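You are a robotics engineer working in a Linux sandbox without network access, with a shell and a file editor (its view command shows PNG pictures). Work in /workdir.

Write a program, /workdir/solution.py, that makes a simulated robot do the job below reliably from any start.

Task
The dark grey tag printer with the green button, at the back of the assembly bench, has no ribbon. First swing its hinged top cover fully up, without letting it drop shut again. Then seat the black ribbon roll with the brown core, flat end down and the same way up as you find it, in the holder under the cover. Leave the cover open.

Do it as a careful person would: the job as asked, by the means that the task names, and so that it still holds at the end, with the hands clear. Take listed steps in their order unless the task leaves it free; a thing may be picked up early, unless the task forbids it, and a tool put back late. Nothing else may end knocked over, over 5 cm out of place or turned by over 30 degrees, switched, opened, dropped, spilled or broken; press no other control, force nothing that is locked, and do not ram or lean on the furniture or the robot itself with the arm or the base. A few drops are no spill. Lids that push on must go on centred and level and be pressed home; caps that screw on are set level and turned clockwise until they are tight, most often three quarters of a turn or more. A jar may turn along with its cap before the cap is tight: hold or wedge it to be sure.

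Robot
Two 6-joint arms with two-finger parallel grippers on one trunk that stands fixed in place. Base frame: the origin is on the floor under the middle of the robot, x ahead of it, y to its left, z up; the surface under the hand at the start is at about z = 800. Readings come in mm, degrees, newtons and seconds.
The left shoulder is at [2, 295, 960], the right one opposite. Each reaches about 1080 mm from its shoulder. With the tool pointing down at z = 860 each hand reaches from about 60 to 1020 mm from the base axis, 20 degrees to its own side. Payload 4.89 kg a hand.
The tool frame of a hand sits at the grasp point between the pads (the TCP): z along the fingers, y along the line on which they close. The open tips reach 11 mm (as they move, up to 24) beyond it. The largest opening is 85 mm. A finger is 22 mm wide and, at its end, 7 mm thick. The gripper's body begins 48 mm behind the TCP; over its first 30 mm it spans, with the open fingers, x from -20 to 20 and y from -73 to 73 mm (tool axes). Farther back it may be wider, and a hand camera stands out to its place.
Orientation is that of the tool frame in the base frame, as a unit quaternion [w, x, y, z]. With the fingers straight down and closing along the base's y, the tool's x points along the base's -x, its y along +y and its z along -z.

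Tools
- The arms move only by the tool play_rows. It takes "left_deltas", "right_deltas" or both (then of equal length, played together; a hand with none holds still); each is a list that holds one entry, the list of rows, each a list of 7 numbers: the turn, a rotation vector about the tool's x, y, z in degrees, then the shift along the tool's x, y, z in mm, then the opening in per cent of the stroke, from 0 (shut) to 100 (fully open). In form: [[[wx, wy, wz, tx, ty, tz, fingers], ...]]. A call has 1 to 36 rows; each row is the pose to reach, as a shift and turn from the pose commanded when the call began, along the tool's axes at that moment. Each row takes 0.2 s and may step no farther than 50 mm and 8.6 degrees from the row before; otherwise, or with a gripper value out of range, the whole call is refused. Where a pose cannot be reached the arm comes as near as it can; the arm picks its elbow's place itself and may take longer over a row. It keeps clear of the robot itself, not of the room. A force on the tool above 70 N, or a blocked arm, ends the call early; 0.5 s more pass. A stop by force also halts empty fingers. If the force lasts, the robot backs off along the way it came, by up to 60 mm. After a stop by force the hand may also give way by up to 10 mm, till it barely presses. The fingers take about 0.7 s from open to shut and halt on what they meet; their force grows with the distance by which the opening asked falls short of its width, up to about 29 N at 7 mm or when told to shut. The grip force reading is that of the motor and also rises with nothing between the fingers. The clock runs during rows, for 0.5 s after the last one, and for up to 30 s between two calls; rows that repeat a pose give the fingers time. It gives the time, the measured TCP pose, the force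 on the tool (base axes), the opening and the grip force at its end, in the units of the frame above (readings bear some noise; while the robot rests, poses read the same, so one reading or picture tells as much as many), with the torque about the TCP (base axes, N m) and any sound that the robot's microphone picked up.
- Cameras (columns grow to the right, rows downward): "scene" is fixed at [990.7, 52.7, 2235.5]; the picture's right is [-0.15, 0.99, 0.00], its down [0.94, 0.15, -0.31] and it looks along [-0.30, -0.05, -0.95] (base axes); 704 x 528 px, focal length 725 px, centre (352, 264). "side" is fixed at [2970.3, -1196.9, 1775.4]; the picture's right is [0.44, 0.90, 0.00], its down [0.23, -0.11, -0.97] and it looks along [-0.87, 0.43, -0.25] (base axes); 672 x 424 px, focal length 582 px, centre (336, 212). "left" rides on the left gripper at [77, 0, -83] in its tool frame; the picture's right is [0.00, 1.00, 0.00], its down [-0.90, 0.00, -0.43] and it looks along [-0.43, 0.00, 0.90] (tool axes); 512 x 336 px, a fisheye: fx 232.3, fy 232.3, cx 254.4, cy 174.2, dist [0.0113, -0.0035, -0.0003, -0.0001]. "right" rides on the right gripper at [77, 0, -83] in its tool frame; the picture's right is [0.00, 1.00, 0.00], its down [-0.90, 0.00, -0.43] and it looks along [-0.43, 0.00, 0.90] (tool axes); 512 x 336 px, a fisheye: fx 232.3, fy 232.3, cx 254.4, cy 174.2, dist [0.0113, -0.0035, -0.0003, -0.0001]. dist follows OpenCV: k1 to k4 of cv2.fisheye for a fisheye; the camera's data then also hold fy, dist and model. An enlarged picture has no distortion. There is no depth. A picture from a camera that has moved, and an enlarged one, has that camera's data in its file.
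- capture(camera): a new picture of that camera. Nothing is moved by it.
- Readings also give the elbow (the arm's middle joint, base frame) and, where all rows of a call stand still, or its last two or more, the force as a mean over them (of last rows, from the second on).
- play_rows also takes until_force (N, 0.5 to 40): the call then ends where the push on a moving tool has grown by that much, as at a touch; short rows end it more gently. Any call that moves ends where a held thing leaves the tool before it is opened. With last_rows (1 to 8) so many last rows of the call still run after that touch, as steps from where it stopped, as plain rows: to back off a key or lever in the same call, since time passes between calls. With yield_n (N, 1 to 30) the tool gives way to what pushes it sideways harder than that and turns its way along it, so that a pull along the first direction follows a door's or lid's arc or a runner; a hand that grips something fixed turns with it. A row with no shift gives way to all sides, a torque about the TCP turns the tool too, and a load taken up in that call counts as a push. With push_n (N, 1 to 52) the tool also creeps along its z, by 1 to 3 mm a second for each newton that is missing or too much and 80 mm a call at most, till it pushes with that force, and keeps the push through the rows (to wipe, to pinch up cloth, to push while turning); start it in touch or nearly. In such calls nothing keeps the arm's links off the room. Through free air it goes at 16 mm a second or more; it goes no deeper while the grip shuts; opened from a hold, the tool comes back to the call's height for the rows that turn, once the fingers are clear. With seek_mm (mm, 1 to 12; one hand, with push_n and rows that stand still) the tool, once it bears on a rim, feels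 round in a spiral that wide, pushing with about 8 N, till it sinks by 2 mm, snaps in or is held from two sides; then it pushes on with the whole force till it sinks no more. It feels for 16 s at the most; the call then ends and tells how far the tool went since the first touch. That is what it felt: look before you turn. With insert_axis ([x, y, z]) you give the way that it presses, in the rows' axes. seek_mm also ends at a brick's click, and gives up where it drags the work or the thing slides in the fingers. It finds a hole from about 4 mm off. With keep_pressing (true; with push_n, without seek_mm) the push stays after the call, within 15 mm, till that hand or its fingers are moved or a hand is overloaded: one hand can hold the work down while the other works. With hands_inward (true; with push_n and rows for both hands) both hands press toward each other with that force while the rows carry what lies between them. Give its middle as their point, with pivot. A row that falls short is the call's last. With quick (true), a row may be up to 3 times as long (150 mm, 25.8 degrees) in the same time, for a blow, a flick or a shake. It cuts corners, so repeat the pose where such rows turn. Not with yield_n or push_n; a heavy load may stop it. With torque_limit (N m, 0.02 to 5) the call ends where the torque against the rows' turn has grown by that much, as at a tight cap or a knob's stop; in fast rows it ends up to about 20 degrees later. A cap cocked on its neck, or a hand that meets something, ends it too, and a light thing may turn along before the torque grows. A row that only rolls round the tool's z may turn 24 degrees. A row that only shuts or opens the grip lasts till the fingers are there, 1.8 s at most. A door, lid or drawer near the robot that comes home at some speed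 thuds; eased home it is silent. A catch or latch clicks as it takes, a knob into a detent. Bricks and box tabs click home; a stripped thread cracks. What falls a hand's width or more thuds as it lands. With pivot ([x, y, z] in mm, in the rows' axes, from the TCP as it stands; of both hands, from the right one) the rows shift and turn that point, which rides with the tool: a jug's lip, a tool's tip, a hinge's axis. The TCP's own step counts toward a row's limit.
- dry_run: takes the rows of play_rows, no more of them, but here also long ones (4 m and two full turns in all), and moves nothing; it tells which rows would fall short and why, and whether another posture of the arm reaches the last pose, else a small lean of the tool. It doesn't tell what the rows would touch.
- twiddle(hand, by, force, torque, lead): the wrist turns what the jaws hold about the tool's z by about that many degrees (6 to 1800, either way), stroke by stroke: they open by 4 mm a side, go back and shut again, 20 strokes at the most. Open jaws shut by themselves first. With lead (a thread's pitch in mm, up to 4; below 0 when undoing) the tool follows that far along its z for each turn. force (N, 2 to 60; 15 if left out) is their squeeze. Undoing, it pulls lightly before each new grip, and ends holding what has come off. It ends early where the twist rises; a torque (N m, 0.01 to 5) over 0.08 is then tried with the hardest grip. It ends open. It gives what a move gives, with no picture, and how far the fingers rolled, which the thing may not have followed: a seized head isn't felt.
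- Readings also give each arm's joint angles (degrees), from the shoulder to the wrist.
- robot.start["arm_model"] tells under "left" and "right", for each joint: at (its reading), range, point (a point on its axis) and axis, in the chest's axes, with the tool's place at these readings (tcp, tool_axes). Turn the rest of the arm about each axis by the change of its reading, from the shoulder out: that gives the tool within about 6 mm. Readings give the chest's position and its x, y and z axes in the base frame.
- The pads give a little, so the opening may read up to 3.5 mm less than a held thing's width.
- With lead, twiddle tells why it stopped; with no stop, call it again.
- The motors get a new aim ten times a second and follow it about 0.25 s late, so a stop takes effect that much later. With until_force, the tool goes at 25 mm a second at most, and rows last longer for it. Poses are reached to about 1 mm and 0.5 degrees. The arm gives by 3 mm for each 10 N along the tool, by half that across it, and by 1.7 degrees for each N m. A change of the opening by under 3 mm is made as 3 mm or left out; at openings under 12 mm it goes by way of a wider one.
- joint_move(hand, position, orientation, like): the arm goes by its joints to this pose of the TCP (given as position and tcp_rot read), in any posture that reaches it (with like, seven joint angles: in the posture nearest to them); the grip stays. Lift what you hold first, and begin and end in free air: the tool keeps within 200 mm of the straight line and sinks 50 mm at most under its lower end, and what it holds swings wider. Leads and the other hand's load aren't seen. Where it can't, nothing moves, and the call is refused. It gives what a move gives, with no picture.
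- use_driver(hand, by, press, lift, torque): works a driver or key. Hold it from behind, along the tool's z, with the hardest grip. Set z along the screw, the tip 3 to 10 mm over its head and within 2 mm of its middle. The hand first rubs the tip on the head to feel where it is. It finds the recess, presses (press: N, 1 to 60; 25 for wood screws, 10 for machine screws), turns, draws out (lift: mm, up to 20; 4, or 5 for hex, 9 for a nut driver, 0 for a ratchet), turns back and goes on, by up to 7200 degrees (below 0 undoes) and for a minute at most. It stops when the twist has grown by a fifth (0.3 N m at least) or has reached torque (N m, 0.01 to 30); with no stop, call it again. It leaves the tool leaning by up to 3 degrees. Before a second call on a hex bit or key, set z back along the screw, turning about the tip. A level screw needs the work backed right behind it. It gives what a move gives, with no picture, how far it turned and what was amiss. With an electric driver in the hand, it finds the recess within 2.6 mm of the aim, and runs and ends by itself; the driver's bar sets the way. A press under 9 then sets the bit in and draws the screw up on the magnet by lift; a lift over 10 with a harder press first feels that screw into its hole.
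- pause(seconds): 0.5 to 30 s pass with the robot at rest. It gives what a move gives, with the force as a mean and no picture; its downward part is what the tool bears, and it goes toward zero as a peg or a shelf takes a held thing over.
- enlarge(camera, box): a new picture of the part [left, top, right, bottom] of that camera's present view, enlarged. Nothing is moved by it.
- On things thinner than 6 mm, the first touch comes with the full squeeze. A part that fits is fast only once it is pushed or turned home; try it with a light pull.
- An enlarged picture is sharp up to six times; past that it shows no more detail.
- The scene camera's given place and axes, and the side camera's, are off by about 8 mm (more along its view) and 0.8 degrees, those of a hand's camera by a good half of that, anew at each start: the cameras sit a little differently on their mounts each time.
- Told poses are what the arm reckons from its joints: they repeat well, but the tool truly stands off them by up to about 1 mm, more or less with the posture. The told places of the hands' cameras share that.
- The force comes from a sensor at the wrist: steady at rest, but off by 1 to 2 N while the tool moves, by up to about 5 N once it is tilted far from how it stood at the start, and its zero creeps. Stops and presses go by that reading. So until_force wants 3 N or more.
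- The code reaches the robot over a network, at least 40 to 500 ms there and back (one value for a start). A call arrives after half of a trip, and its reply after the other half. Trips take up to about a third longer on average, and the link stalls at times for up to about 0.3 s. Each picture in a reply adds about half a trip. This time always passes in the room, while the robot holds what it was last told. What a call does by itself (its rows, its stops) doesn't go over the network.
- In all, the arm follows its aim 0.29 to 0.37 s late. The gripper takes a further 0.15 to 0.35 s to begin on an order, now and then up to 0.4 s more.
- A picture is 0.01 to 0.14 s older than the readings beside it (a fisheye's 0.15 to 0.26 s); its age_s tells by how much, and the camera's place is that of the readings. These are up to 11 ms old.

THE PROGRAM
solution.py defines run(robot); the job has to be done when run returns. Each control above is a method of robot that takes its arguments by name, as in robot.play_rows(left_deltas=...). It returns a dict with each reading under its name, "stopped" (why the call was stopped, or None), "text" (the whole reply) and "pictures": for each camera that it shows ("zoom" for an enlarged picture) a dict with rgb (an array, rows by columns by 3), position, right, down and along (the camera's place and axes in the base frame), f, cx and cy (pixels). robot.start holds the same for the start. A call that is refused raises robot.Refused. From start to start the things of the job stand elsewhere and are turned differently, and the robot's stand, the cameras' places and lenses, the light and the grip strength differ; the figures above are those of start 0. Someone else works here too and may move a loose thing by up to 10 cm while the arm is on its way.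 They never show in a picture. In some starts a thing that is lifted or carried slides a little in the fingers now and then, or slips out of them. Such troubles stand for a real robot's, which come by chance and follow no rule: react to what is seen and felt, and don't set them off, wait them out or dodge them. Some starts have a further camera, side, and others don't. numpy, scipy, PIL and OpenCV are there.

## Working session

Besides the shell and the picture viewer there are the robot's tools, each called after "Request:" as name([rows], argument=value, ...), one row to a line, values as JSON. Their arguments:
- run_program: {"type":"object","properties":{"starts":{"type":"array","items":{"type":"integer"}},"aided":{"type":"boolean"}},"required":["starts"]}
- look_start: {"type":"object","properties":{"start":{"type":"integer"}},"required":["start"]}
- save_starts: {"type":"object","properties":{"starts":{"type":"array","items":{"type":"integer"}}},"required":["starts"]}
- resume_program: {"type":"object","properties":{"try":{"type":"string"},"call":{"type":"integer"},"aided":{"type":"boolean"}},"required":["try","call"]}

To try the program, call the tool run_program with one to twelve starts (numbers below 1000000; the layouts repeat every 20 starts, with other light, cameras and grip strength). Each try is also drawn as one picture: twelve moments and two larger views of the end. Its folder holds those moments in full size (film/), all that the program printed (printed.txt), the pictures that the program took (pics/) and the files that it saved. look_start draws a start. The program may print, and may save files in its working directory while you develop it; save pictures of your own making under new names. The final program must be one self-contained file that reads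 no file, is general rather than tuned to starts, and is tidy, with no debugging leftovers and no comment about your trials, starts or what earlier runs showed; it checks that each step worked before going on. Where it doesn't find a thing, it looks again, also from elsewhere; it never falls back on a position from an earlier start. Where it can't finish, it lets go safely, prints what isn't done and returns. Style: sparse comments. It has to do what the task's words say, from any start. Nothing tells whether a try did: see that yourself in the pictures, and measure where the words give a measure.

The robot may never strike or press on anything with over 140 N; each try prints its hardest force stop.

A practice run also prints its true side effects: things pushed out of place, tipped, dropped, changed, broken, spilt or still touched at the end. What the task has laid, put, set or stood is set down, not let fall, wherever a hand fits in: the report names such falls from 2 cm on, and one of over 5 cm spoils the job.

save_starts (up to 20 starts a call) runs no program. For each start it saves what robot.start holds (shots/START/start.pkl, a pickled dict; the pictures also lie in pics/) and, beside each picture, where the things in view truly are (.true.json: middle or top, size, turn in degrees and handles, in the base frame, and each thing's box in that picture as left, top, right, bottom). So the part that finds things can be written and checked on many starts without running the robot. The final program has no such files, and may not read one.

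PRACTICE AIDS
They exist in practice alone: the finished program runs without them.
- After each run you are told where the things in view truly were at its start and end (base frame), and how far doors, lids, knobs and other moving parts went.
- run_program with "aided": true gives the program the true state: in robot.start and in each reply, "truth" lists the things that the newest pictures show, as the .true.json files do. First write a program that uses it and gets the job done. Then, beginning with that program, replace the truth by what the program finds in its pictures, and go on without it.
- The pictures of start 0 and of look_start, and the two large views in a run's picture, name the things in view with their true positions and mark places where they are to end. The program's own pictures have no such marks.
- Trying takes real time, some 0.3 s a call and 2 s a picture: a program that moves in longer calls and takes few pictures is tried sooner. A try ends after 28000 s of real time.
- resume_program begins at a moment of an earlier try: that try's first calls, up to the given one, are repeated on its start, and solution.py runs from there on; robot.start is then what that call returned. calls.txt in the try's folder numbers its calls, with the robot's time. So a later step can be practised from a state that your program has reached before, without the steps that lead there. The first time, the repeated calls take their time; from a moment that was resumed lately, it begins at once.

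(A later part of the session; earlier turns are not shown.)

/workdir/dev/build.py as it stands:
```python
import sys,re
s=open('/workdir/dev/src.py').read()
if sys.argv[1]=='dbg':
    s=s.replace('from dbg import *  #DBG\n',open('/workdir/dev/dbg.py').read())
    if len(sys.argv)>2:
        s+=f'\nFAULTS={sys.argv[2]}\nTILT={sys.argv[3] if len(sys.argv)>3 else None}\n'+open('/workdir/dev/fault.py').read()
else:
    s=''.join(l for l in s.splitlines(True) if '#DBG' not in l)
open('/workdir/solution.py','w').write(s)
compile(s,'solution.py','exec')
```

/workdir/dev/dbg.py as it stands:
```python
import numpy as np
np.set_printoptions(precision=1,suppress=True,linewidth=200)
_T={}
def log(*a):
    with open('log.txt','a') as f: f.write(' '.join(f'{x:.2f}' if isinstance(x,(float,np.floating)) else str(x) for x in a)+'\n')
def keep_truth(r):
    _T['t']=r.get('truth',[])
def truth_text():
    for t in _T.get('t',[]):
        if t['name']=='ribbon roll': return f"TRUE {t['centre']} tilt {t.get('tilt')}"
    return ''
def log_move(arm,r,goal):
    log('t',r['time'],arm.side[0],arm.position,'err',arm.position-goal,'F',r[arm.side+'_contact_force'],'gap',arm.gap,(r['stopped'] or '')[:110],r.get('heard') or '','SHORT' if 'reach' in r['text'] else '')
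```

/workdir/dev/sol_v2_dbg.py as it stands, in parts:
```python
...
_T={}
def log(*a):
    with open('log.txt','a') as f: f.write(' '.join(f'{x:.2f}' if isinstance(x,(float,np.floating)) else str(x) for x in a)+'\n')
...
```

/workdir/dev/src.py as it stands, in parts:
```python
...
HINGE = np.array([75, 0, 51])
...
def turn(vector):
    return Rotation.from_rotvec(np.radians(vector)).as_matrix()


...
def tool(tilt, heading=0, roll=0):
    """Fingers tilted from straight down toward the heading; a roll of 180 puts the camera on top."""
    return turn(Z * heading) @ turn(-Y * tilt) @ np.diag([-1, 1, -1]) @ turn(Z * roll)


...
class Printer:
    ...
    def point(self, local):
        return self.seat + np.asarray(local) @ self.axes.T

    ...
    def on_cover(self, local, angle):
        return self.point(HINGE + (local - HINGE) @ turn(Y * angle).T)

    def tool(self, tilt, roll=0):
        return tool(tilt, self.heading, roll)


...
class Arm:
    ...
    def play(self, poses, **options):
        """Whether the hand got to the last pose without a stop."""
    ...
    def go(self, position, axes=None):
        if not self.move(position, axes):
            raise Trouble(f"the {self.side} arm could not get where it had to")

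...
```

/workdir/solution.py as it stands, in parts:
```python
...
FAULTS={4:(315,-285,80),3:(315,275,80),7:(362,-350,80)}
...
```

```bash
cd /workdir/runs; for s in 163 161 165; do echo == $s; sed -n '/FAULT moved/,$p' 017_start$s/log.txt | grep -E "^no roll|SHORT|stopped|foot" | sed 's/F \[[^]]*\]//' | cut -c1-115; done; echo; sed -n '/FAULT moved/,$p' 017_start165/log.txt | grep -E "^t|^roll" | cut -c1-40 | head -40 | paste - - 
```

```text
== 163
t 170.20 r [ 312.9 -286.5  841.9] err [-0.2 -0.2  3.3]  gap 85.20   SHORT
t 185.20 r [360.3   0.6 841.8] err [ 0.3  0.6 21.8]  gap 53.20 stopped in row 16 (right hand): the force on the too
t 235.50 l [890.4  25.8 944.3] err [ 0.1 -0.2  5. ]  gap 53.20 stopped in row 10 (left hand): the force on the tool
foot [ 0.1 -0.2  0. ] False
== 161
no roll near [ 364.7 -123.7  840.5] TRUE [316.0, 278.0, 820.0] tilt 0
t 218.80 l [380.6   0.1 849.3] err [ 0.6  0.1 29.3]  gap 53.30 stopped in row 13 (left hand): the force on the tool
t 280.20 r [891.3 -26.8 942.9] err [ 0.1 -0.3  4.8]  gap 53.30 stopped in row 10 (right hand): the force on the too
foot [ 0.1 -0.3 -0.2] False
== 165
t 170.40 l [ 360.4 -349.3  854.1] err [ 0.2  0.1 16. ]  gap 84.80   SHORT
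t 230.70 r [419.   -0.4 835.5] err [-1.  -0.4 15.5]  gap 52.80 stopped in row 19 (right hand): the force on the too
t 284.50 l [943.7  24.7 942. ] err [ 0.6 -0.4  4.8]  gap 52.80 stopped in row 10 (left hand): the force on the tool
foot [ 0.6 -0.4 -0.2] False

t 159.30 l [ 437.8 -222.6 1050.8] err [0	roll [ 365.3 -351.2  842.9] 2 TRUE [362.
t 164.00 l [ 362.  -348.6  951.9] err [-	roll [ 363.7 -352.1  841. ] 2 TRUE [362.
t 166.80 l [ 361.5 -349.9  867.2] err [ 	roll [ 363.2 -352.   839.2] 2 TRUE [362.
t 170.40 l [ 360.4 -349.3  854.1] err [ 	roll [ 363.5 -351.9  839.4] 1 TRUE [362.
t 173.30 l [ 360.5 -349.1  948.4] err [ 	roll [ 363.5 -352.3  840.5] 1 TRUE [362.
t 178.00 l [ 360.8 -349.6 1022.9] err [ 	t 179.10 l [ 360.6 -350.4 1049.6] err [-
roll [ 363.7 -352.3  842.2] 2 TRUE [362.	t 182.50 l [ 360.6 -350.4 1049.6] err [0
t 186.70 l [ 777.5   23.7 1071.8] err [ 	t 192.20 l [ 327.1  597.  1250. ] err [-
t 193.30 r [ 330.5 -601.9 1244.8] err [ 	t 198.70 r [ 776.9   24.3 1072.3] err [ 
t 203.30 r [ 377.8 -344.2 1045.5] err [-	roll [ 368.5 -351.2  838.2] 3 TRUE [362.
t 206.90 r [ 366.2 -347.9  947.1] err [-	roll [ 367.5 -351.5  837.1] 2 TRUE [362.
t 209.70 r [ 365.  -347.9  863.7] err [-	roll [ 366.5 -351.4  835.7] 2 TRUE [362.
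t 214.30 r [ 365.2 -347.7  835.3] err [0	roll [ 366.1 -351.7  835.4] 2 TRUE [362.
t 218.20 r [ 365.  -347.6  835.3] err [-	t 220.60 r [ 364.  -347.8 1022.1] err [-
t 224.30 r [ 420.1    0.5 1022. ] err [ 	t 226.30 r [420.1  -0.2 875.4] err [ 0.1
t 230.70 r [419.   -0.4 835.5] err [-1. 	t 232.20 r [419.   -0.4 835.5] err [0. 0
t 234.60 r [ 419.7   -0.1 1022.5] err [ 	t 237.60 r [ 777.    25.  1071.9] err [ 
t 242.90 r [ 325.9 -597.8 1247. ] err [-	t 243.90 l [ 326.9  597.  1249.9] err [-
t 249.40 l [ 775.7   23.8 1072.5] err [-	t 252.70 l [ 432.3    4.6 1051. ] err [0
roll [423.   -0.6 841.3] 2 TRUE [421.0, 	t 255.60 l [418.4  -1.  950.9] err [-0.6
```

```bash
cd /workdir/dev; cat > fault.py <<'E'


_n=dict(lift=0,push=0,carry=0)
_lift,_push,_gp,_carry=lift_by_knob,push_cover,grip_pose,carry_roll
def lift_by_knob(arm,printer,start):
    _n['lift']+=1
    _T['kind']=FAULTS[int(round(printer.seat[0]/50-16.9))*3+int(round(printer.seat[1]/50+.5))]
    if _n['lift']==1:
        log('FAULT lift')
        return _lift(arm,Printer(printer.seat+_T['kind'][0],printer.heading),start)
    return _lift(arm,printer,start)
def push_cover(arm,printer,start,force):
    _n['push']+=1
    if _n['push']>1: return _push(arm,printer,start,force)
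    log('FAULT push')
    axes = printer.tool(75)
    def under(angle):
        return printer.on_cover(HINGE + [angle / 4 - 128, 0, -2], angle) + axes @ [11, 0, -24]
    arm.opening = 0
    arm.go(printer.point([-155, 0, 97]), axes)
    arm.play([(under(angle), axes) for angle in np.r_[start - 8:_T['kind'][1]:4]])
    arm.opening = 100
    arm.go(arm.position - printer.axes @ [70, 0, -15])
def grip_pose(roll,heading,height):
    p,a=_gp(roll,heading,height)
    return (p,a) if _n['carry'] else (p,a@turn(Y*_T['kind'][2]))
def carry_roll(arm,printer):
    _n['carry']+=1
    return _carry(arm,printer)
E
python3 build.py dbg "{4:([-25,0,25],60,14),3:([0,20,0],85,-14),7:([-25,0,25],75,-14),0:([0,-20,0],50,22)}"
```

```text
(no output)
```

Request:
run_program(starts=[176,161,168,166], aided=true)

```text
start 176: the program ran to its end; ended at 64 s after 36 calls; force stops 0; side effects: none; picture: runs/018_start176/film.png
truly, at the start (base frame, mm): tag printer lid middle [891.0, 25.0, 952.0], turned to -0.0 degrees (shut 0.0, open 100.0); ribbon roll middle [363.0, 19.0, 820.0], turned -28.0 degrees; loaded housing middle [559.0, 185.0, 811.0], turned -90.0 degrees; circuit board middle [559.0, 185.0, 810.0], turned -90.0 degrees; cover middle [563.0, 327.0, 805.0], turned -89.0 degrees; tray middle [599.0, 325.0, 811.0], turned -91.0 degrees
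truly, at the end (base frame, mm): tag printer lid middle [908.0, 25.0, 1002.0], turned to 39.1 degrees (shut 0.0, open 100.0); ribbon roll middle [363.0, 19.0, 820.0], turned -28.0 degrees; tag printer ribbon seat top [895.0, 25.0, 903.0], turned -90.0 degrees; tag printer power switch middle [778.0, -60.0, 860.0], turned to 0.0 degrees (shut 0.0, open 90.0); tag printer print button middle [850.0, -70.0, 902.0], slid to -0.0 (shut 0.0, open 5.0); sensor middle [619.0, 55.0, 812.0], turned -94.0 degrees; control unit lid middle [583.0, -110.0, 832.0], turned to -0.0 degrees (shut 0.0, open 110.0); sensor middle [549.0, 55.0, 812.0], turned -90.0 degrees; counting scale tare button middle [767.0, 205.0, 852.0], slid to -0.0 (shut 0.0, open 5.0); loaded housing middle [639.0, 185.0, 811.0], turned -87.0 degrees; control unit middle [584.0, -110.0, 815.0], turned -86.0 degrees; circuit board middle [639.0, 185.0, 810.0], turned -87.0 degrees; loaded housing middle [559.0, 185.0, 811.0], turned -90.0 degrees; circuit board middle [559.0, 185.0, 810.0], turned -90.0 degrees; electric screwdriver middle [930.0, -228.0, 978.0], turned -90.0 degrees; screwdriver direction switch middle [952.0, -226.0, 1064.0], slid to -0.0 (shut 0.0, open 10.0)
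truly, parts that move: tag printer lid turns from 0 (shut) to 100 (open) degrees: -0 at the start, -0 to 39.1 on the way, 39.1 at the end; tag printer print button slides from 0 (shut) to 5 (open) mm: -0 at the start, -0 to -0 on the way, -0 at the end; tag printer power switch turns from 0 (shut) to 90 (open) degrees: 0 at the start, 0 to 0 on the way, 0 at the end; screwdriver direction switch slides from 0 (shut) to 10 (open) mm: -0 at the start, -0 to -0 on the way, -0 at the end; screwdriver charger power switch turns from 0 (shut) to 90 (open) degrees: 0 at the start, 0 to 0 on the way, 0 at the end; counting scale tare button slides from 0 (shut) to 5 (open) mm: -0 at the start, -0 to -0 on the way, -0 at the end; control unit lid turns from 0 (shut) to 110 (open) degrees: -0 at the start, -0 to -0 on the way, -0 at the end; counting scale pan slides from -1 (shut) to 9 (open) mm: -0 at the start, -0 to -0 on the way, -0 at the end
Not done: opening the cover and seating the roll (row 1 steps farther than a row can; nothing moved).

start 161: the program ran to its end; ended at 67 s after 34 calls; force stops 0; side effects: none; picture: runs/018_start161/film.png
truly, at the start (base frame, mm): tag printer lid middle [891.0, -25.0, 952.0], turned to -0.0 degrees (shut 0.0, open 100.0); ribbon roll middle [364.0, -121.0, 820.0], turned 107.0 degrees; control unit screw middle [527.0, -264.0, 835.0], slid to 6.0 (shut 0.0, open 6.0); control unit screw middle [528.0, -206.0, 841.0], slid to 0.0 (shut 0.0, open 6.0); control unit lid middle [525.0, -310.0, 832.0], turned to -0.0 degrees (shut 0.0, open 110.0); loaded housing middle [500.0, 135.0, 811.0], turned -90.0 degrees; circuit board middle [500.0, 135.0, 810.0], turned -90.0 degrees; control unit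 lid middle [525.0, -160.0, 832.0], turned to -0.0 degrees (shut 0.0, open 110.0); control unit middle [525.0, -310.0, 815.0], turned -93.0 degrees; loaded housing middle [580.0, 135.0, 811.0], turned -87.0 degrees; circuit board middle [580.0, 135.0, 810.0], turned -87.0 degrees; sensor middle [490.0, 5.0, 812.0], turned -90.0 degrees; cover middle [504.0, 277.0, 805.0], turned -89.0 degrees
truly, at the end (base frame, mm): tag printer lid middle [908.0, -25.0, 1002.0], turned to 39.1 degrees (shut 0.0, open 100.0); ribbon roll middle [364.0, -121.0, 820.0], turned 107.0 degrees; tag printer ribbon seat top [895.0, -25.0, 903.0], turned -90.0 degrees; tag printer power switch middle [778.0, -110.0, 860.0], turned to 0.0 degrees (shut 0.0, open 90.0); tag printer print button middle [850.0, -120.0, 902.0], slid to -0.0 (shut 0.0, open 5.0); sensor middle [560.0, 5.0, 812.0], turned -94.0 degrees; counting scale tare button middle [766.0, 155.0, 852.0], slid to -0.0 (shut 0.0, open 5.0); control unit lid middle [525.0, -160.0, 832.0], turned to -0.0 degrees (shut 0.0, open 110.0); sensor middle [490.0, 5.0, 812.0], turned -90.0 degrees; loaded housing middle [580.0, 135.0, 811.0], turned -87.0 degrees; circuit board middle [580.0, 135.0, 810.0], turned -87.0 degrees; control unit screw middle [528.0, -206.0, 841.0], slid to 0.0 (shut 0.0, open 6.0); control unit middle [525.0, -160.0, 815.0], turned -86.0 degrees; electric screwdriver middle [931.0, -278.0, 978.0], turned -90.0 degrees; screwdriver direction switch middle [952.0, -276.0, 1064.0], slid to -0.0 (shut 0.0, open 10.0); screwdriver charger power switch middle [855.0, -255.0, 862.0], turned to 0.0 degrees (shut 0.0, open 90.0)
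truly, parts that move: tag printer lid turns from 0 (shut) to 100 (open) degrees: -0 at the start, -0 to 39.1 on the way, 39.1 at the end; control unit screw slides from 0 (shut) to 6 (open) mm: 6 at the start, 0 to 6 on the way, 0 at the end; control unit lid turns from 0 (shut) to 110 (open) degrees: -0 at the start, -0 to -0 on the way, -0 at the end; control unit lid turns from 0 (shut) to 110 (open) degrees: -0 at the start, -0 to -0 on the way, -0 at the end; tag printer print button slides from 0 (shut) to 5 (open) mm: -0 at the start, -0 to -0 on the way, -0 at the end; tag printer power switch turns from 0 (shut) to 90 (open) degrees: 0 at the start, 0 to 0 on the way, 0 at the end; screwdriver direction switch slides from 0 (shut) to 10 (open) mm: -0 at the start, -0 to -0 on the way, -0 at the end; screwdriver charger power switch turns from 0 (shut) to 90 (open) degrees: 0 at the start, 0 to 0 on the way, 0 at the end
Not done: opening the cover and seating the roll (row 1 steps farther than a row can; nothing moved).

start 168: the program ran to its end; ended at 68 s after 36 calls; force stops 0; side effects: none; picture: runs/018_start168/film.png
truly, at the start (base frame, mm): tag printer lid middle [941.0, 25.0, 952.0], turned to -0.0 degrees (shut 0.0, open 100.0); ribbon roll middle [407.0, -7.0, 820.0], turned 121.0 degrees
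truly, at the end (base frame, mm): tag printer lid middle [957.0, 25.0, 1002.0], turned to 38.9 degrees (shut 0.0, open 100.0); ribbon roll middle [407.0, -7.0, 820.0], turned 121.0 degrees; tag printer ribbon seat top [945.0, 25.0, 903.0], turned -90.0 degrees; tag printer power switch middle [828.0, -60.0, 860.0], turned to 0.0 degrees (shut 0.0, open 90.0); tag printer print button middle [900.0, -70.0, 902.0], slid to -0.0 (shut 0.0, open 5.0); sensor middle [705.0, 22.0, 812.0], turned -94.0 degrees; control unit screw middle [667.0, -97.0, 841.0], slid to 0.0 (shut 0.0, open 6.0); sensor middle [635.0, 22.0, 812.0], turned -90.0 degrees; loaded housing middle [725.0, 152.0, 811.0], turned -87.0 degrees; counting scale tare button middle [817.0, 205.0, 852.0], slid to -0.0 (shut 0.0, open 5.0); circuit board middle [725.0, 152.0, 810.0], turned -87.0 degrees; control unit lid middle [669.0, -143.0, 832.0], turned to -0.0 degrees (shut 0.0, open 110.0); loaded housing middle [645.0, 152.0, 811.0], turned -90.0 degrees; circuit board middle [645.0, 152.0, 810.0], turned -90.0 degrees; control unit middle [670.0, -143.0, 815.0], turned -86.0 degrees; electric screwdriver middle [980.0, -228.0, 978.0], turned -90.0 degrees
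truly, parts that move: tag printer lid turns from 0 (shut) to 100 (open) degrees: -0 at the start, -0 to 38.9 on the way, 38.9 at the end; tag printer print button slides from 0 (shut) to 5 (open) mm: -0 at the start, -0 to -0 on the way, -0 at the end; tag printer power switch turns from 0 (shut) to 90 (open) degrees: 0 at the start, 0 to 0 on the way, 0 at the end; screwdriver direction switch slides from 0 (shut) to 10 (open) mm: -0 at the start, -0 to -0 on the way, -0 at the end; counting scale tare button slides from 0 (shut) to 5 (open) mm: -0 at the start, -0 to -0 on the way, -0 at the end; control unit screw slides from 0 (shut) to 6 (open) mm: 0 at the start, 0 to 0 on the way, 0 at the end; screwdriver charger power switch turns from 0 (shut) to 90 (open) degrees: 0 at the start, 0 to 0 on the way, 0 at the end; control unit lid turns from 0 (shut) to 110 (open) degrees: -0 at the start, -0 to -0 on the way, -0 at the end
Not done: opening the cover and seating the roll (row 1 steps farther than a row can; nothing moved).

start 166: the program ran to its end; ended at 59 s after 34 calls; force stops 0; side effects: none; picture: runs/018_start166/film.png
truly, at the start (base frame, mm): tag printer lid middle [841.0, -25.0, 952.0], turned to -0.0 degrees (shut 0.0, open 100.0); ribbon roll middle [343.0, -117.0, 820.0], turned -1.0 degrees; tag printer ribbon seat top [845.0, -25.0, 903.0], turned -90.0 degrees; loaded housing middle [514.0, 135.0, 811.0], turned -90.0 degrees; circuit board middle [514.0, 135.0, 810.0], turned -90.0 degrees; cover middle [518.0, 277.0, 805.0], turned -89.0 degrees; tray middle [554.0, 275.0, 811.0], turned -91.0 degrees
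truly, at the end (base frame, mm): tag printer lid middle [858.0, -25.0, 1002.0], turned to 39.4 degrees (shut 0.0, open 100.0); ribbon roll middle [343.0, -117.0, 820.0], turned -1.0 degrees; tag printer ribbon seat top [845.0, -25.0, 903.0], turned -90.0 degrees; tag printer power switch middle [728.0, -110.0, 860.0], turned to 0.0 degrees (shut 0.0, open 90.0); tag printer print button middle [800.0, -120.0, 902.0], slid to -0.0 (shut 0.0, open 5.0); sensor middle [574.0, 5.0, 812.0], turned -94.0 degrees; control unit lid middle [539.0, -160.0, 832.0], turned to -0.0 degrees (shut 0.0, open 110.0); sensor middle [504.0, 5.0, 812.0], turned -90.0 degrees; counting scale tare button middle [716.0, 155.0, 852.0], slid to -0.0 (shut 0.0, open 5.0); control unit middle [539.0, -160.0, 815.0], turned -86.0 degrees; loaded housing middle [594.0, 135.0, 811.0], turned -87.0 degrees; circuit board middle [594.0, 135.0, 810.0], turned -87.0 degrees; loaded housing middle [514.0, 135.0, 811.0], turned -90.0 degrees; circuit board middle [514.0, 135.0, 810.0], turned -90.0 degrees; electric screwdriver middle [881.0, -278.0, 978.0], turned -90.0 degrees; screwdriver direction switch middle [902.0, -276.0, 1064.0], slid to -0.0 (shut 0.0, open 10.0)
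truly, parts that move: tag printer lid turns from 0 (shut) to 100 (open) degrees: -0 at the start, -0 to 39.4 on the way, 39.4 at the end; tag printer print button slides from 0 (shut) to 5 (open) mm: -0 at the start, -0 to -0 on the way, -0 at the end; tag printer power switch turns from 0 (shut) to 90 (open) degrees: 0 at the start, 0 to 0 on the way, 0 at the end; screwdriver direction switch slides from 0 (shut) to 10 (open) mm: -0 at the start, -0 to -0 on the way, -0 at the end; screwdriver charger power switch turns from 0 (shut) to 90 (open) degrees: 0 at the start, 0 to 0 on the way, 0 at the end; counting scale tare button slides from 0 (shut) to 5 (open) mm: -0 at the start, -0 to -0 on the way, -0 at the end; control unit lid turns from 0 (shut) to 110 (open) degrees: -0 at the start, -0 to -0 on the way, -0 at the end; counting scale pan slides from -1 (shut) to 9 (open) mm: -0 at the start, -0 to -0 on the way, -0 at the end
Not done: opening the cover and seating the roll (row 1 steps farther than a row can; nothing moved).
```

```bash
cd /workdir/runs; for s in 176 161 168 166; do echo == $s; sed -n '/FAULT lift/,$p' 018_start$s/log.txt | grep -E "^no roll|SHORT|stopped|foot|FAULT|^cover" | sed 's/F \[[^]]*\]//' | cut -c1-95; awk '/gap 5/{h=1} h&&/^axis|^roll/' 018_start$s/log.txt | paste - - | cut -c1-120 | head -7; done
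```

```text
== 176
FAULT lift
cover 101 0.08
cover 40 0.38
FAULT push
== 161
FAULT lift
t 35.80 r [810.2  -7.  986.9] err [-25.8   0.    9.3]  gap 42.50 stopped in row 5 (right hand):
cover 55 0.06
cover 40 0.42
FAULT push
== 168
FAULT lift
cover 81 0.07
cover 40 0.36
FAULT push
== 166
FAULT lift
t 32.50 r [759.7 -44.8 987.4] err [-25.7   0.3   9.7]  gap 42.40 stopped in row 6 (right hand):
cover 85 0.07
cover 40 0.42
FAULT push
```

```bash
cd /workdir/dev; sed -i "s/^    arm.play(\[(under(angle), axes) for angle in np.r_\[start - 8:_T/    arm.move(under(start-8),step=8)\n&/" fault.py; python3 build.py dbg "{4:([0,0,0],60,14),3:([0,0,0],85,-14),7:([0,0,0],75,-14),0:([0,0,0],50,22)}"
```

```text
(no output)
```

Request:
run_program(starts=[176,161,168,166], aided=true)

```text
start 176: the program ran to its end; ended at 150 s after 89 calls; force stops 0; side effects: none; picture: runs/019_start176/film.png
truly, at the start (base frame, mm): tag printer lid middle [891.0, 25.0, 952.0], turned to -0.0 degrees (shut 0.0, open 100.0); ribbon roll middle [363.0, 19.0, 820.0], turned -28.0 degrees; loaded housing middle [559.0, 185.0, 811.0], turned -90.0 degrees; circuit board middle [559.0, 185.0, 810.0], turned -90.0 degrees; cover middle [563.0, 327.0, 805.0], turned -89.0 degrees; tray middle [599.0, 325.0, 811.0], turned -91.0 degrees
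truly, at the end (base frame, mm): tag printer lid middle [982.0, 25.0, 1032.0], turned to 100.0 degrees (shut 0.0, open 100.0); ribbon roll middle [895.0, 24.0, 923.0], turned -28.0 degrees; tag printer ribbon seat top [895.0, 25.0, 903.0], turned -90.0 degrees; counting scale tare button middle [767.0, 205.0, 852.0], slid to -0.0 (shut 0.0, open 5.0); loaded housing middle [639.0, 185.0, 811.0], turned -87.0 degrees; loaded housing middle [559.0, 185.0, 811.0], turned -90.0 degrees; circuit board middle [639.0, 185.0, 810.0], turned -87.0 degrees; circuit board middle [559.0, 185.0, 810.0], turned -90.0 degrees; counting scale power switch middle [765.0, 355.0, 856.0], turned to 0.0 degrees (shut 0.0, open 90.0); tray middle [599.0, 325.0, 811.0], turned -91.0 degrees; cover middle [636.0, 323.0, 805.0], turned -89.0 degrees; sensor middle [619.0, 55.0, 812.0], turned -94.0 degrees; cover middle [563.0, 327.0, 805.0], turned -89.0 degrees; sensor middle [549.0, 55.0, 812.0], turned -90.0 degrees
truly, parts that move: tag printer lid turns from 0 (shut) to 100 (open) degrees: -0 at the start, -0 to 100 on the way, 100 at the end; tag printer print button slides from 0 (shut) to 5 (open) mm: -0 at the start, -0 to -0 on the way, -0 at the end; tag printer power switch turns from 0 (shut) to 90 (open) degrees: 0 at the start, 0 to 0 on the way, 0 at the end; screwdriver direction switch slides from 0 (shut) to 10 (open) mm: -0 at the start, -0 to -0 on the way, -0 at the end; screwdriver charger power switch turns from 0 (shut) to 90 (open) degrees: 0 at the start, 0 to 0 on the way, 0 at the end; counting scale tare button slides from 0 (shut) to 5 (open) mm: -0 at the start, -0 to -0 on the way, -0 at the end; control unit lid turns from 0 (shut) to 110 (open) degrees: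 -0 at the start, -0 to -0 on the way, -0 at the end; counting scale pan slides from -1 (shut) to 9 (open) mm: -0 at the start, -0 to -0 on the way, -0 at the end
Done: the cover is open and the roll is seated.

start 161: the program ran to its end; ended at 168 s after 91 calls; force stops 0; side effects: none; picture: runs/019_start161/film.png
truly, at the start (base frame, mm): tag printer lid middle [891.0, -25.0, 952.0], turned to -0.0 degrees (shut 0.0, open 100.0); ribbon roll middle [364.0, -121.0, 820.0], turned 107.0 degrees; control unit screw middle [527.0, -264.0, 835.0], slid to 6.0 (shut 0.0, open 6.0); control unit screw middle [528.0, -206.0, 841.0], slid to 0.0 (shut 0.0, open 6.0); control unit lid middle [525.0, -310.0, 832.0], turned to -0.0 degrees (shut 0.0, open 110.0); loaded housing middle [500.0, 135.0, 811.0], turned -90.0 degrees; circuit board middle [500.0, 135.0, 810.0], turned -90.0 degrees; control unit lid middle [525.0, -160.0, 832.0], turned to -0.0 degrees (shut 0.0, open 110.0); control unit middle [525.0, -310.0, 815.0], turned -93.0 degrees; loaded housing middle [580.0, 135.0, 811.0], turned -87.0 degrees; circuit board middle [580.0, 135.0, 810.0], turned -87.0 degrees; sensor middle [490.0, 5.0, 812.0], turned -90.0 degrees; cover middle [504.0, 277.0, 805.0], turned -89.0 degrees
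truly, at the end (base frame, mm): tag printer lid middle [982.0, -25.0, 1032.0], turned to 100.0 degrees (shut 0.0, open 100.0); ribbon roll middle [895.0, -24.0, 923.0], turned 147.0 degrees; tag printer ribbon seat top [895.0, -25.0, 903.0], turned -90.0 degrees; control unit screw middle [528.0, -206.0, 841.0], slid to 0.0 (shut 0.0, open 6.0); screwdriver direction switch middle [952.0, -276.0, 1064.0], slid to -0.0 (shut 0.0, open 10.0); control unit screw middle [527.0, -264.0, 835.0], slid to 6.0 (shut 0.0, open 6.0); control unit lid middle [525.0, -160.0, 832.0], turned to -0.0 degrees (shut 0.0, open 110.0); electric screwdriver middle [931.0, -278.0, 978.0], turned -90.0 degrees; control unit lid middle [525.0, -310.0, 832.0], turned to -0.0 degrees (shut 0.0, open 110.0); tag printer power switch middle [778.0, -110.0, 860.0], turned to 0.0 degrees (shut 0.0, open 90.0); tag printer print button middle [850.0, -120.0, 902.0], slid to -0.0 (shut 0.0, open 5.0); control unit middle [525.0, -160.0, 815.0], turned -86.0 degrees; control unit middle [525.0, -310.0, 815.0], turned -93.0 degrees; screwdriver charger power switch middle [855.0, -255.0, 862.0], turned to 0.0 degrees (shut 0.0, open 90.0)
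truly, parts that move: tag printer lid turns from 0 (shut) to 100 (open) degrees: -0 at the start, -0 to 100 on the way, 100 at the end; control unit screw slides from 0 (shut) to 6 (open) mm: 6 at the start, 0 to 6 on the way, 6 at the end; control unit lid turns from 0 (shut) to 110 (open) degrees: -0 at the start, -0 to -0 on the way, -0 at the end; control unit lid turns from 0 (shut) to 110 (open) degrees: -0 at the start, -0 to -0 on the way, -0 at the end; tag printer print button slides from 0 (shut) to 5 (open) mm: -0 at the start, -0 to -0 on the way, -0 at the end; tag printer power switch turns from 0 (shut) to 90 (open) degrees: 0 at the start, 0 to 0 on the way, 0 at the end; screwdriver direction switch slides from 0 (shut) to 10 (open) mm: -0 at the start, -0 to -0 on the way, -0 at the end; screwdriver charger power switch turns from 0 (shut) to 90 (open) degrees: 0 at the start, 0 to 0 on the way, 0 at the end
Done: the cover is open and the roll is seated.

start 168: the program ran to its end; ended at 140 s after 80 calls; force stops 0; side effects: none; picture: runs/019_start168/film.png
truly, at the start (base frame, mm): tag printer lid middle [941.0, 25.0, 952.0], turned to -0.0 degrees (shut 0.0, open 100.0); ribbon roll middle [407.0, -7.0, 820.0], turned 121.0 degrees
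truly, at the end (base frame, mm): tag printer lid middle [1032.0, 25.0, 1032.0], turned to 100.0 degrees (shut 0.0, open 100.0); ribbon roll middle [947.0, 23.0, 923.0], turned 121.0 degrees; tag printer ribbon seat top [945.0, 25.0, 903.0], turned -90.0 degrees; loaded housing middle [645.0, 152.0, 811.0], turned -90.0 degrees; circuit board middle [645.0, 152.0, 810.0], turned -90.0 degrees; counting scale tare button middle [817.0, 205.0, 852.0], slid to -0.0 (shut 0.0, open 5.0); cover middle [649.0, 294.0, 805.0], turned -89.0 degrees; tray middle [685.0, 292.0, 811.0], turned -91.0 degrees; loaded housing middle [725.0, 152.0, 811.0], turned -87.0 degrees; circuit board middle [725.0, 152.0, 810.0], turned -87.0 degrees; cover middle [722.0, 290.0, 805.0], turned -89.0 degrees; sensor middle [635.0, 22.0, 812.0], turned -90.0 degrees; counting scale power switch middle [815.0, 355.0, 856.0], turned to 0.0 degrees (shut 0.0, open 90.0)
truly, parts that move: tag printer lid turns from 0 (shut) to 100 (open) degrees: -0 at the start, -0 to 100 on the way, 100 at the end; tag printer print button slides from 0 (shut) to 5 (open) mm: -0 at the start, -0 to -0 on the way, -0 at the end; tag printer power switch turns from 0 (shut) to 90 (open) degrees: 0 at the start, 0 to 0 on the way, 0 at the end; screwdriver direction switch slides from 0 (shut) to 10 (open) mm: -0 at the start, -0 to -0 on the way, -0 at the end; counting scale tare button slides from 0 (shut) to 5 (open) mm: -0 at the start, -0 to -0 on the way, -0 at the end; control unit screw slides from 0 (shut) to 6 (open) mm: 0 at the start, 0 to 0 on the way, 0 at the end; screwdriver charger power switch turns from 0 (shut) to 90 (open) degrees: 0 at the start, 0 to 0 on the way, 0 at the end; control unit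 lid turns from 0 (shut) to 110 (open) degrees: -0 at the start, -0 to -0 on the way, -0 at the end
Done: the cover is open and the roll is seated.

start 166: the program ran to its end; ended at 135 s after 80 calls; force stops 0; side effects: none; picture: runs/019_start166/film.png
truly, at the start (base frame, mm): tag printer lid middle [841.0, -25.0, 952.0], turned to -0.0 degrees (shut 0.0, open 100.0); ribbon roll middle [343.0, -117.0, 820.0], turned -1.0 degrees; tag printer ribbon seat top [845.0, -25.0, 903.0], turned -90.0 degrees; loaded housing middle [514.0, 135.0, 811.0], turned -90.0 degrees; circuit board middle [514.0, 135.0, 810.0], turned -90.0 degrees; cover middle [518.0, 277.0, 805.0], turned -89.0 degrees; tray middle [554.0, 275.0, 811.0], turned -91.0 degrees
truly, at the end (base frame, mm): tag printer lid middle [932.0, -25.0, 1032.0], turned to 100.0 degrees (shut 0.0, open 100.0); ribbon roll middle [845.0, -25.0, 923.0], turned 19.0 degrees; tag printer ribbon seat top [845.0, -25.0, 903.0], turned -90.0 degrees; screwdriver direction switch middle [902.0, -276.0, 1064.0], slid to -0.0 (shut 0.0, open 10.0); electric screwdriver middle [881.0, -278.0, 978.0], turned -90.0 degrees; tag printer print button middle [800.0, -120.0, 902.0], slid to -0.0 (shut 0.0, open 5.0); tag printer power switch middle [728.0, -110.0, 860.0], turned to 0.0 degrees (shut 0.0, open 90.0); control unit lid middle [539.0, -160.0, 832.0], turned to -0.0 degrees (shut 0.0, open 110.0); control unit lid middle [539.0, -310.0, 832.0], turned to -0.0 degrees (shut 0.0, open 110.0); screwdriver charger power switch middle [805.0, -255.0, 862.0], turned to 0.0 degrees (shut 0.0, open 90.0); control unit middle [539.0, -160.0, 815.0], turned -86.0 degrees; control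 unit middle [539.0, -310.0, 815.0], turned -93.0 degrees
truly, parts that move: tag printer lid turns from 0 (shut) to 100 (open) degrees: -0 at the start, -0 to 100 on the way, 100 at the end; tag printer print button slides from 0 (shut) to 5 (open) mm: -0 at the start, -0 to -0 on the way, -0 at the end; tag printer power switch turns from 0 (shut) to 90 (open) degrees: 0 at the start, 0 to 0 on the way, 0 at the end; screwdriver direction switch slides from 0 (shut) to 10 (open) mm: -0 at the start, -0 to -0 on the way, -0 at the end; screwdriver charger power switch turns from 0 (shut) to 90 (open) degrees: 0 at the start, 0 to 0 on the way, 0 at the end; counting scale tare button slides from 0 (shut) to 5 (open) mm: -0 at the start, -0 to -0 on the way, -0 at the end; control unit lid turns from 0 (shut) to 110 (open) degrees: -0 at the start, -0 to -0 on the way, -0 at the end; counting scale pan slides from -1 (shut) to 9 (open) mm: -0 at the start, -0 to -0 on the way, -0 at the end
Done: the cover is open and the roll is seated.
```

```bash
cd /workdir/runs; for s in 176 161 168 166; do echo == $s; sed -n '/FAULT lift/,$p' 019_start$s/log.txt | grep -E "^no roll|SHORT|stopped|foot|^cover" | sed 's/F \[[^]]*\]//' | cut -c1-85; awk '/gap 5/{h=1} h&&/^axis|h&&^roll/{print} h&&/^roll/{print}' 019_start$s/log.txt | paste - - | cut -c1-120 | head -7; done
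```

```text
== 176
cover 40 0.42
cover 84 0.05
cover 59 0.26
t 93.30 l [ 956.3   24.7 1053. ] err [-10.3  -0.1   2.7]  gap 0.00 stopped in row 8 (
cover 100 0.52
t 138.80 l [891.8  24.4 944.5] err [-0.4  0.   5.6]  gap 53.70 stopped in row 10 (lef
foot [-0.4  0.   0.6] False
cover 100 0.62
axis [-0.7 13.5  0. ] 0.87	roll [ 894.1   24.4 1009.3] 1 TRUE [889.0, 24.0, 988.0] tilt 14
axis [ 0.3  1.  -0. ] 0.89	roll [895.3  24.8 968.6] 1 TRUE [895.0, 25.0, 947.0] tilt 1
axis [ 0.3  0.7 -0. ] 0.88	roll [895.3  25.  962. ] 1 TRUE [895.0, 25.0, 940.0] tilt 1
axis [-0.3 -1.4  0. ] 0.80	roll [894.4  24.5 946.7] 2 TRUE [895.0, 24.0, 923.0] tilt 0
== 161
cover 40 0.37
cover 86 0.50
t 89.10 r [ 957.   -26.5 1051.2] err [-9.4  0.3  2.4]  gap 0.00 stopped in row 8 (rig
cover 100 0.49
t 154.00 r [892.1 -25.3 941.9] err [-0.1  0.4  5.2]  gap 53.30 stopped in row 9 (righ
foot [-0.1  0.4  0.2] False
cover 100 0.54
axis [  0.  -12.6   0. ] 0.91	roll [ 893.   -27.8 1008.9] 1 TRUE [898.0, -25.0, 990.0] tilt 14
axis [-0.3  0.   0. ] 0.88	roll [895.1 -27.1 967.6] 1 TRUE [896.0, -24.0, 948.0] tilt 1
axis [-0.1  0.3  0. ] 0.87	roll [894.5 -26.4 959.9] 1 TRUE [895.0, -24.0, 941.0] tilt 1
axis [ 0.  -0.7  0. ] 0.86	roll [895.3 -26.  944.2] 2 TRUE [895.0, -24.0, 923.0] tilt 0
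== 168
cover 40 0.45
cover 75 0.34
t 82.00 l [1005.9   24.5 1050.9] err [-10.4  -0.2   2. ]  gap 0.00 stopped in row 8 (
cover 101 0.46
t 128.30 l [942.2  23.1 942.6] err [ 1.  -0.9  5.5]  gap 53.20 stopped in row 10 (lef
foot [ 1.  -0.9  0.5] False
t 130.80 l [940.4  24.2 961.9] err [ -1.8   1.1 -61. ]  gap 68.30   SHORT
cover 101 0.50
axis [  0.7 -12.6   0. ] 0.91	roll [ 944.8   23.6 1009.4] 1 TRUE [950.0, 24.0, 990.0] tilt 14
axis [ 1.   0.7 -0. ] 0.86	roll [943.2  26.1 966.8] 1 TRUE [944.0, 26.0, 947.0] tilt 2
axis [ 1.   0.7 -0. ] 0.84	roll [943.9  24.1 961.3] 1 TRUE [945.0, 24.0, 942.0] tilt 2
axis [ 0.3 -0.9  0. ] 0.82	roll [945.8  23.1 945.2] 2 TRUE [947.0, 23.0, 923.0] tilt 0
== 166
cover 41 0.36
cover 51 0.32
t 79.00 r [ 906.   -25.1 1051.1] err [-10.4  -0.2   3. ]  gap 0.00 stopped in row 8 (
cover 100 0.53
t 124.30 r [842.  -25.  943.3] err [0.4 0.3 6.8]  gap 53.60 stopped in row 10 (right 
foot [0.4 0.3 1.8] False
cover 100 0.49
axis [-0.4 20.1  0. ] 0.91	roll [ 844.7  -23.8 1005.7] 2 TRUE [837.0, -25.0, 988.0] tilt 22
axis [ 0.3  1.4 -0. ] 0.92	roll [844.8 -25.6 966.8] 1 TRUE [844.0, -26.0, 947.0] tilt 2
axis [0.  1.4 0. ] 0.91	roll [845.7 -24.8 960.4] 1 TRUE [844.0, -25.0, 940.0] tilt 2
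axis [ 0.  -0.4  0. ] 0.82	roll [843.8 -25.1 944.3] 2 TRUE [845.0, -25.0, 923.0] tilt 0
```

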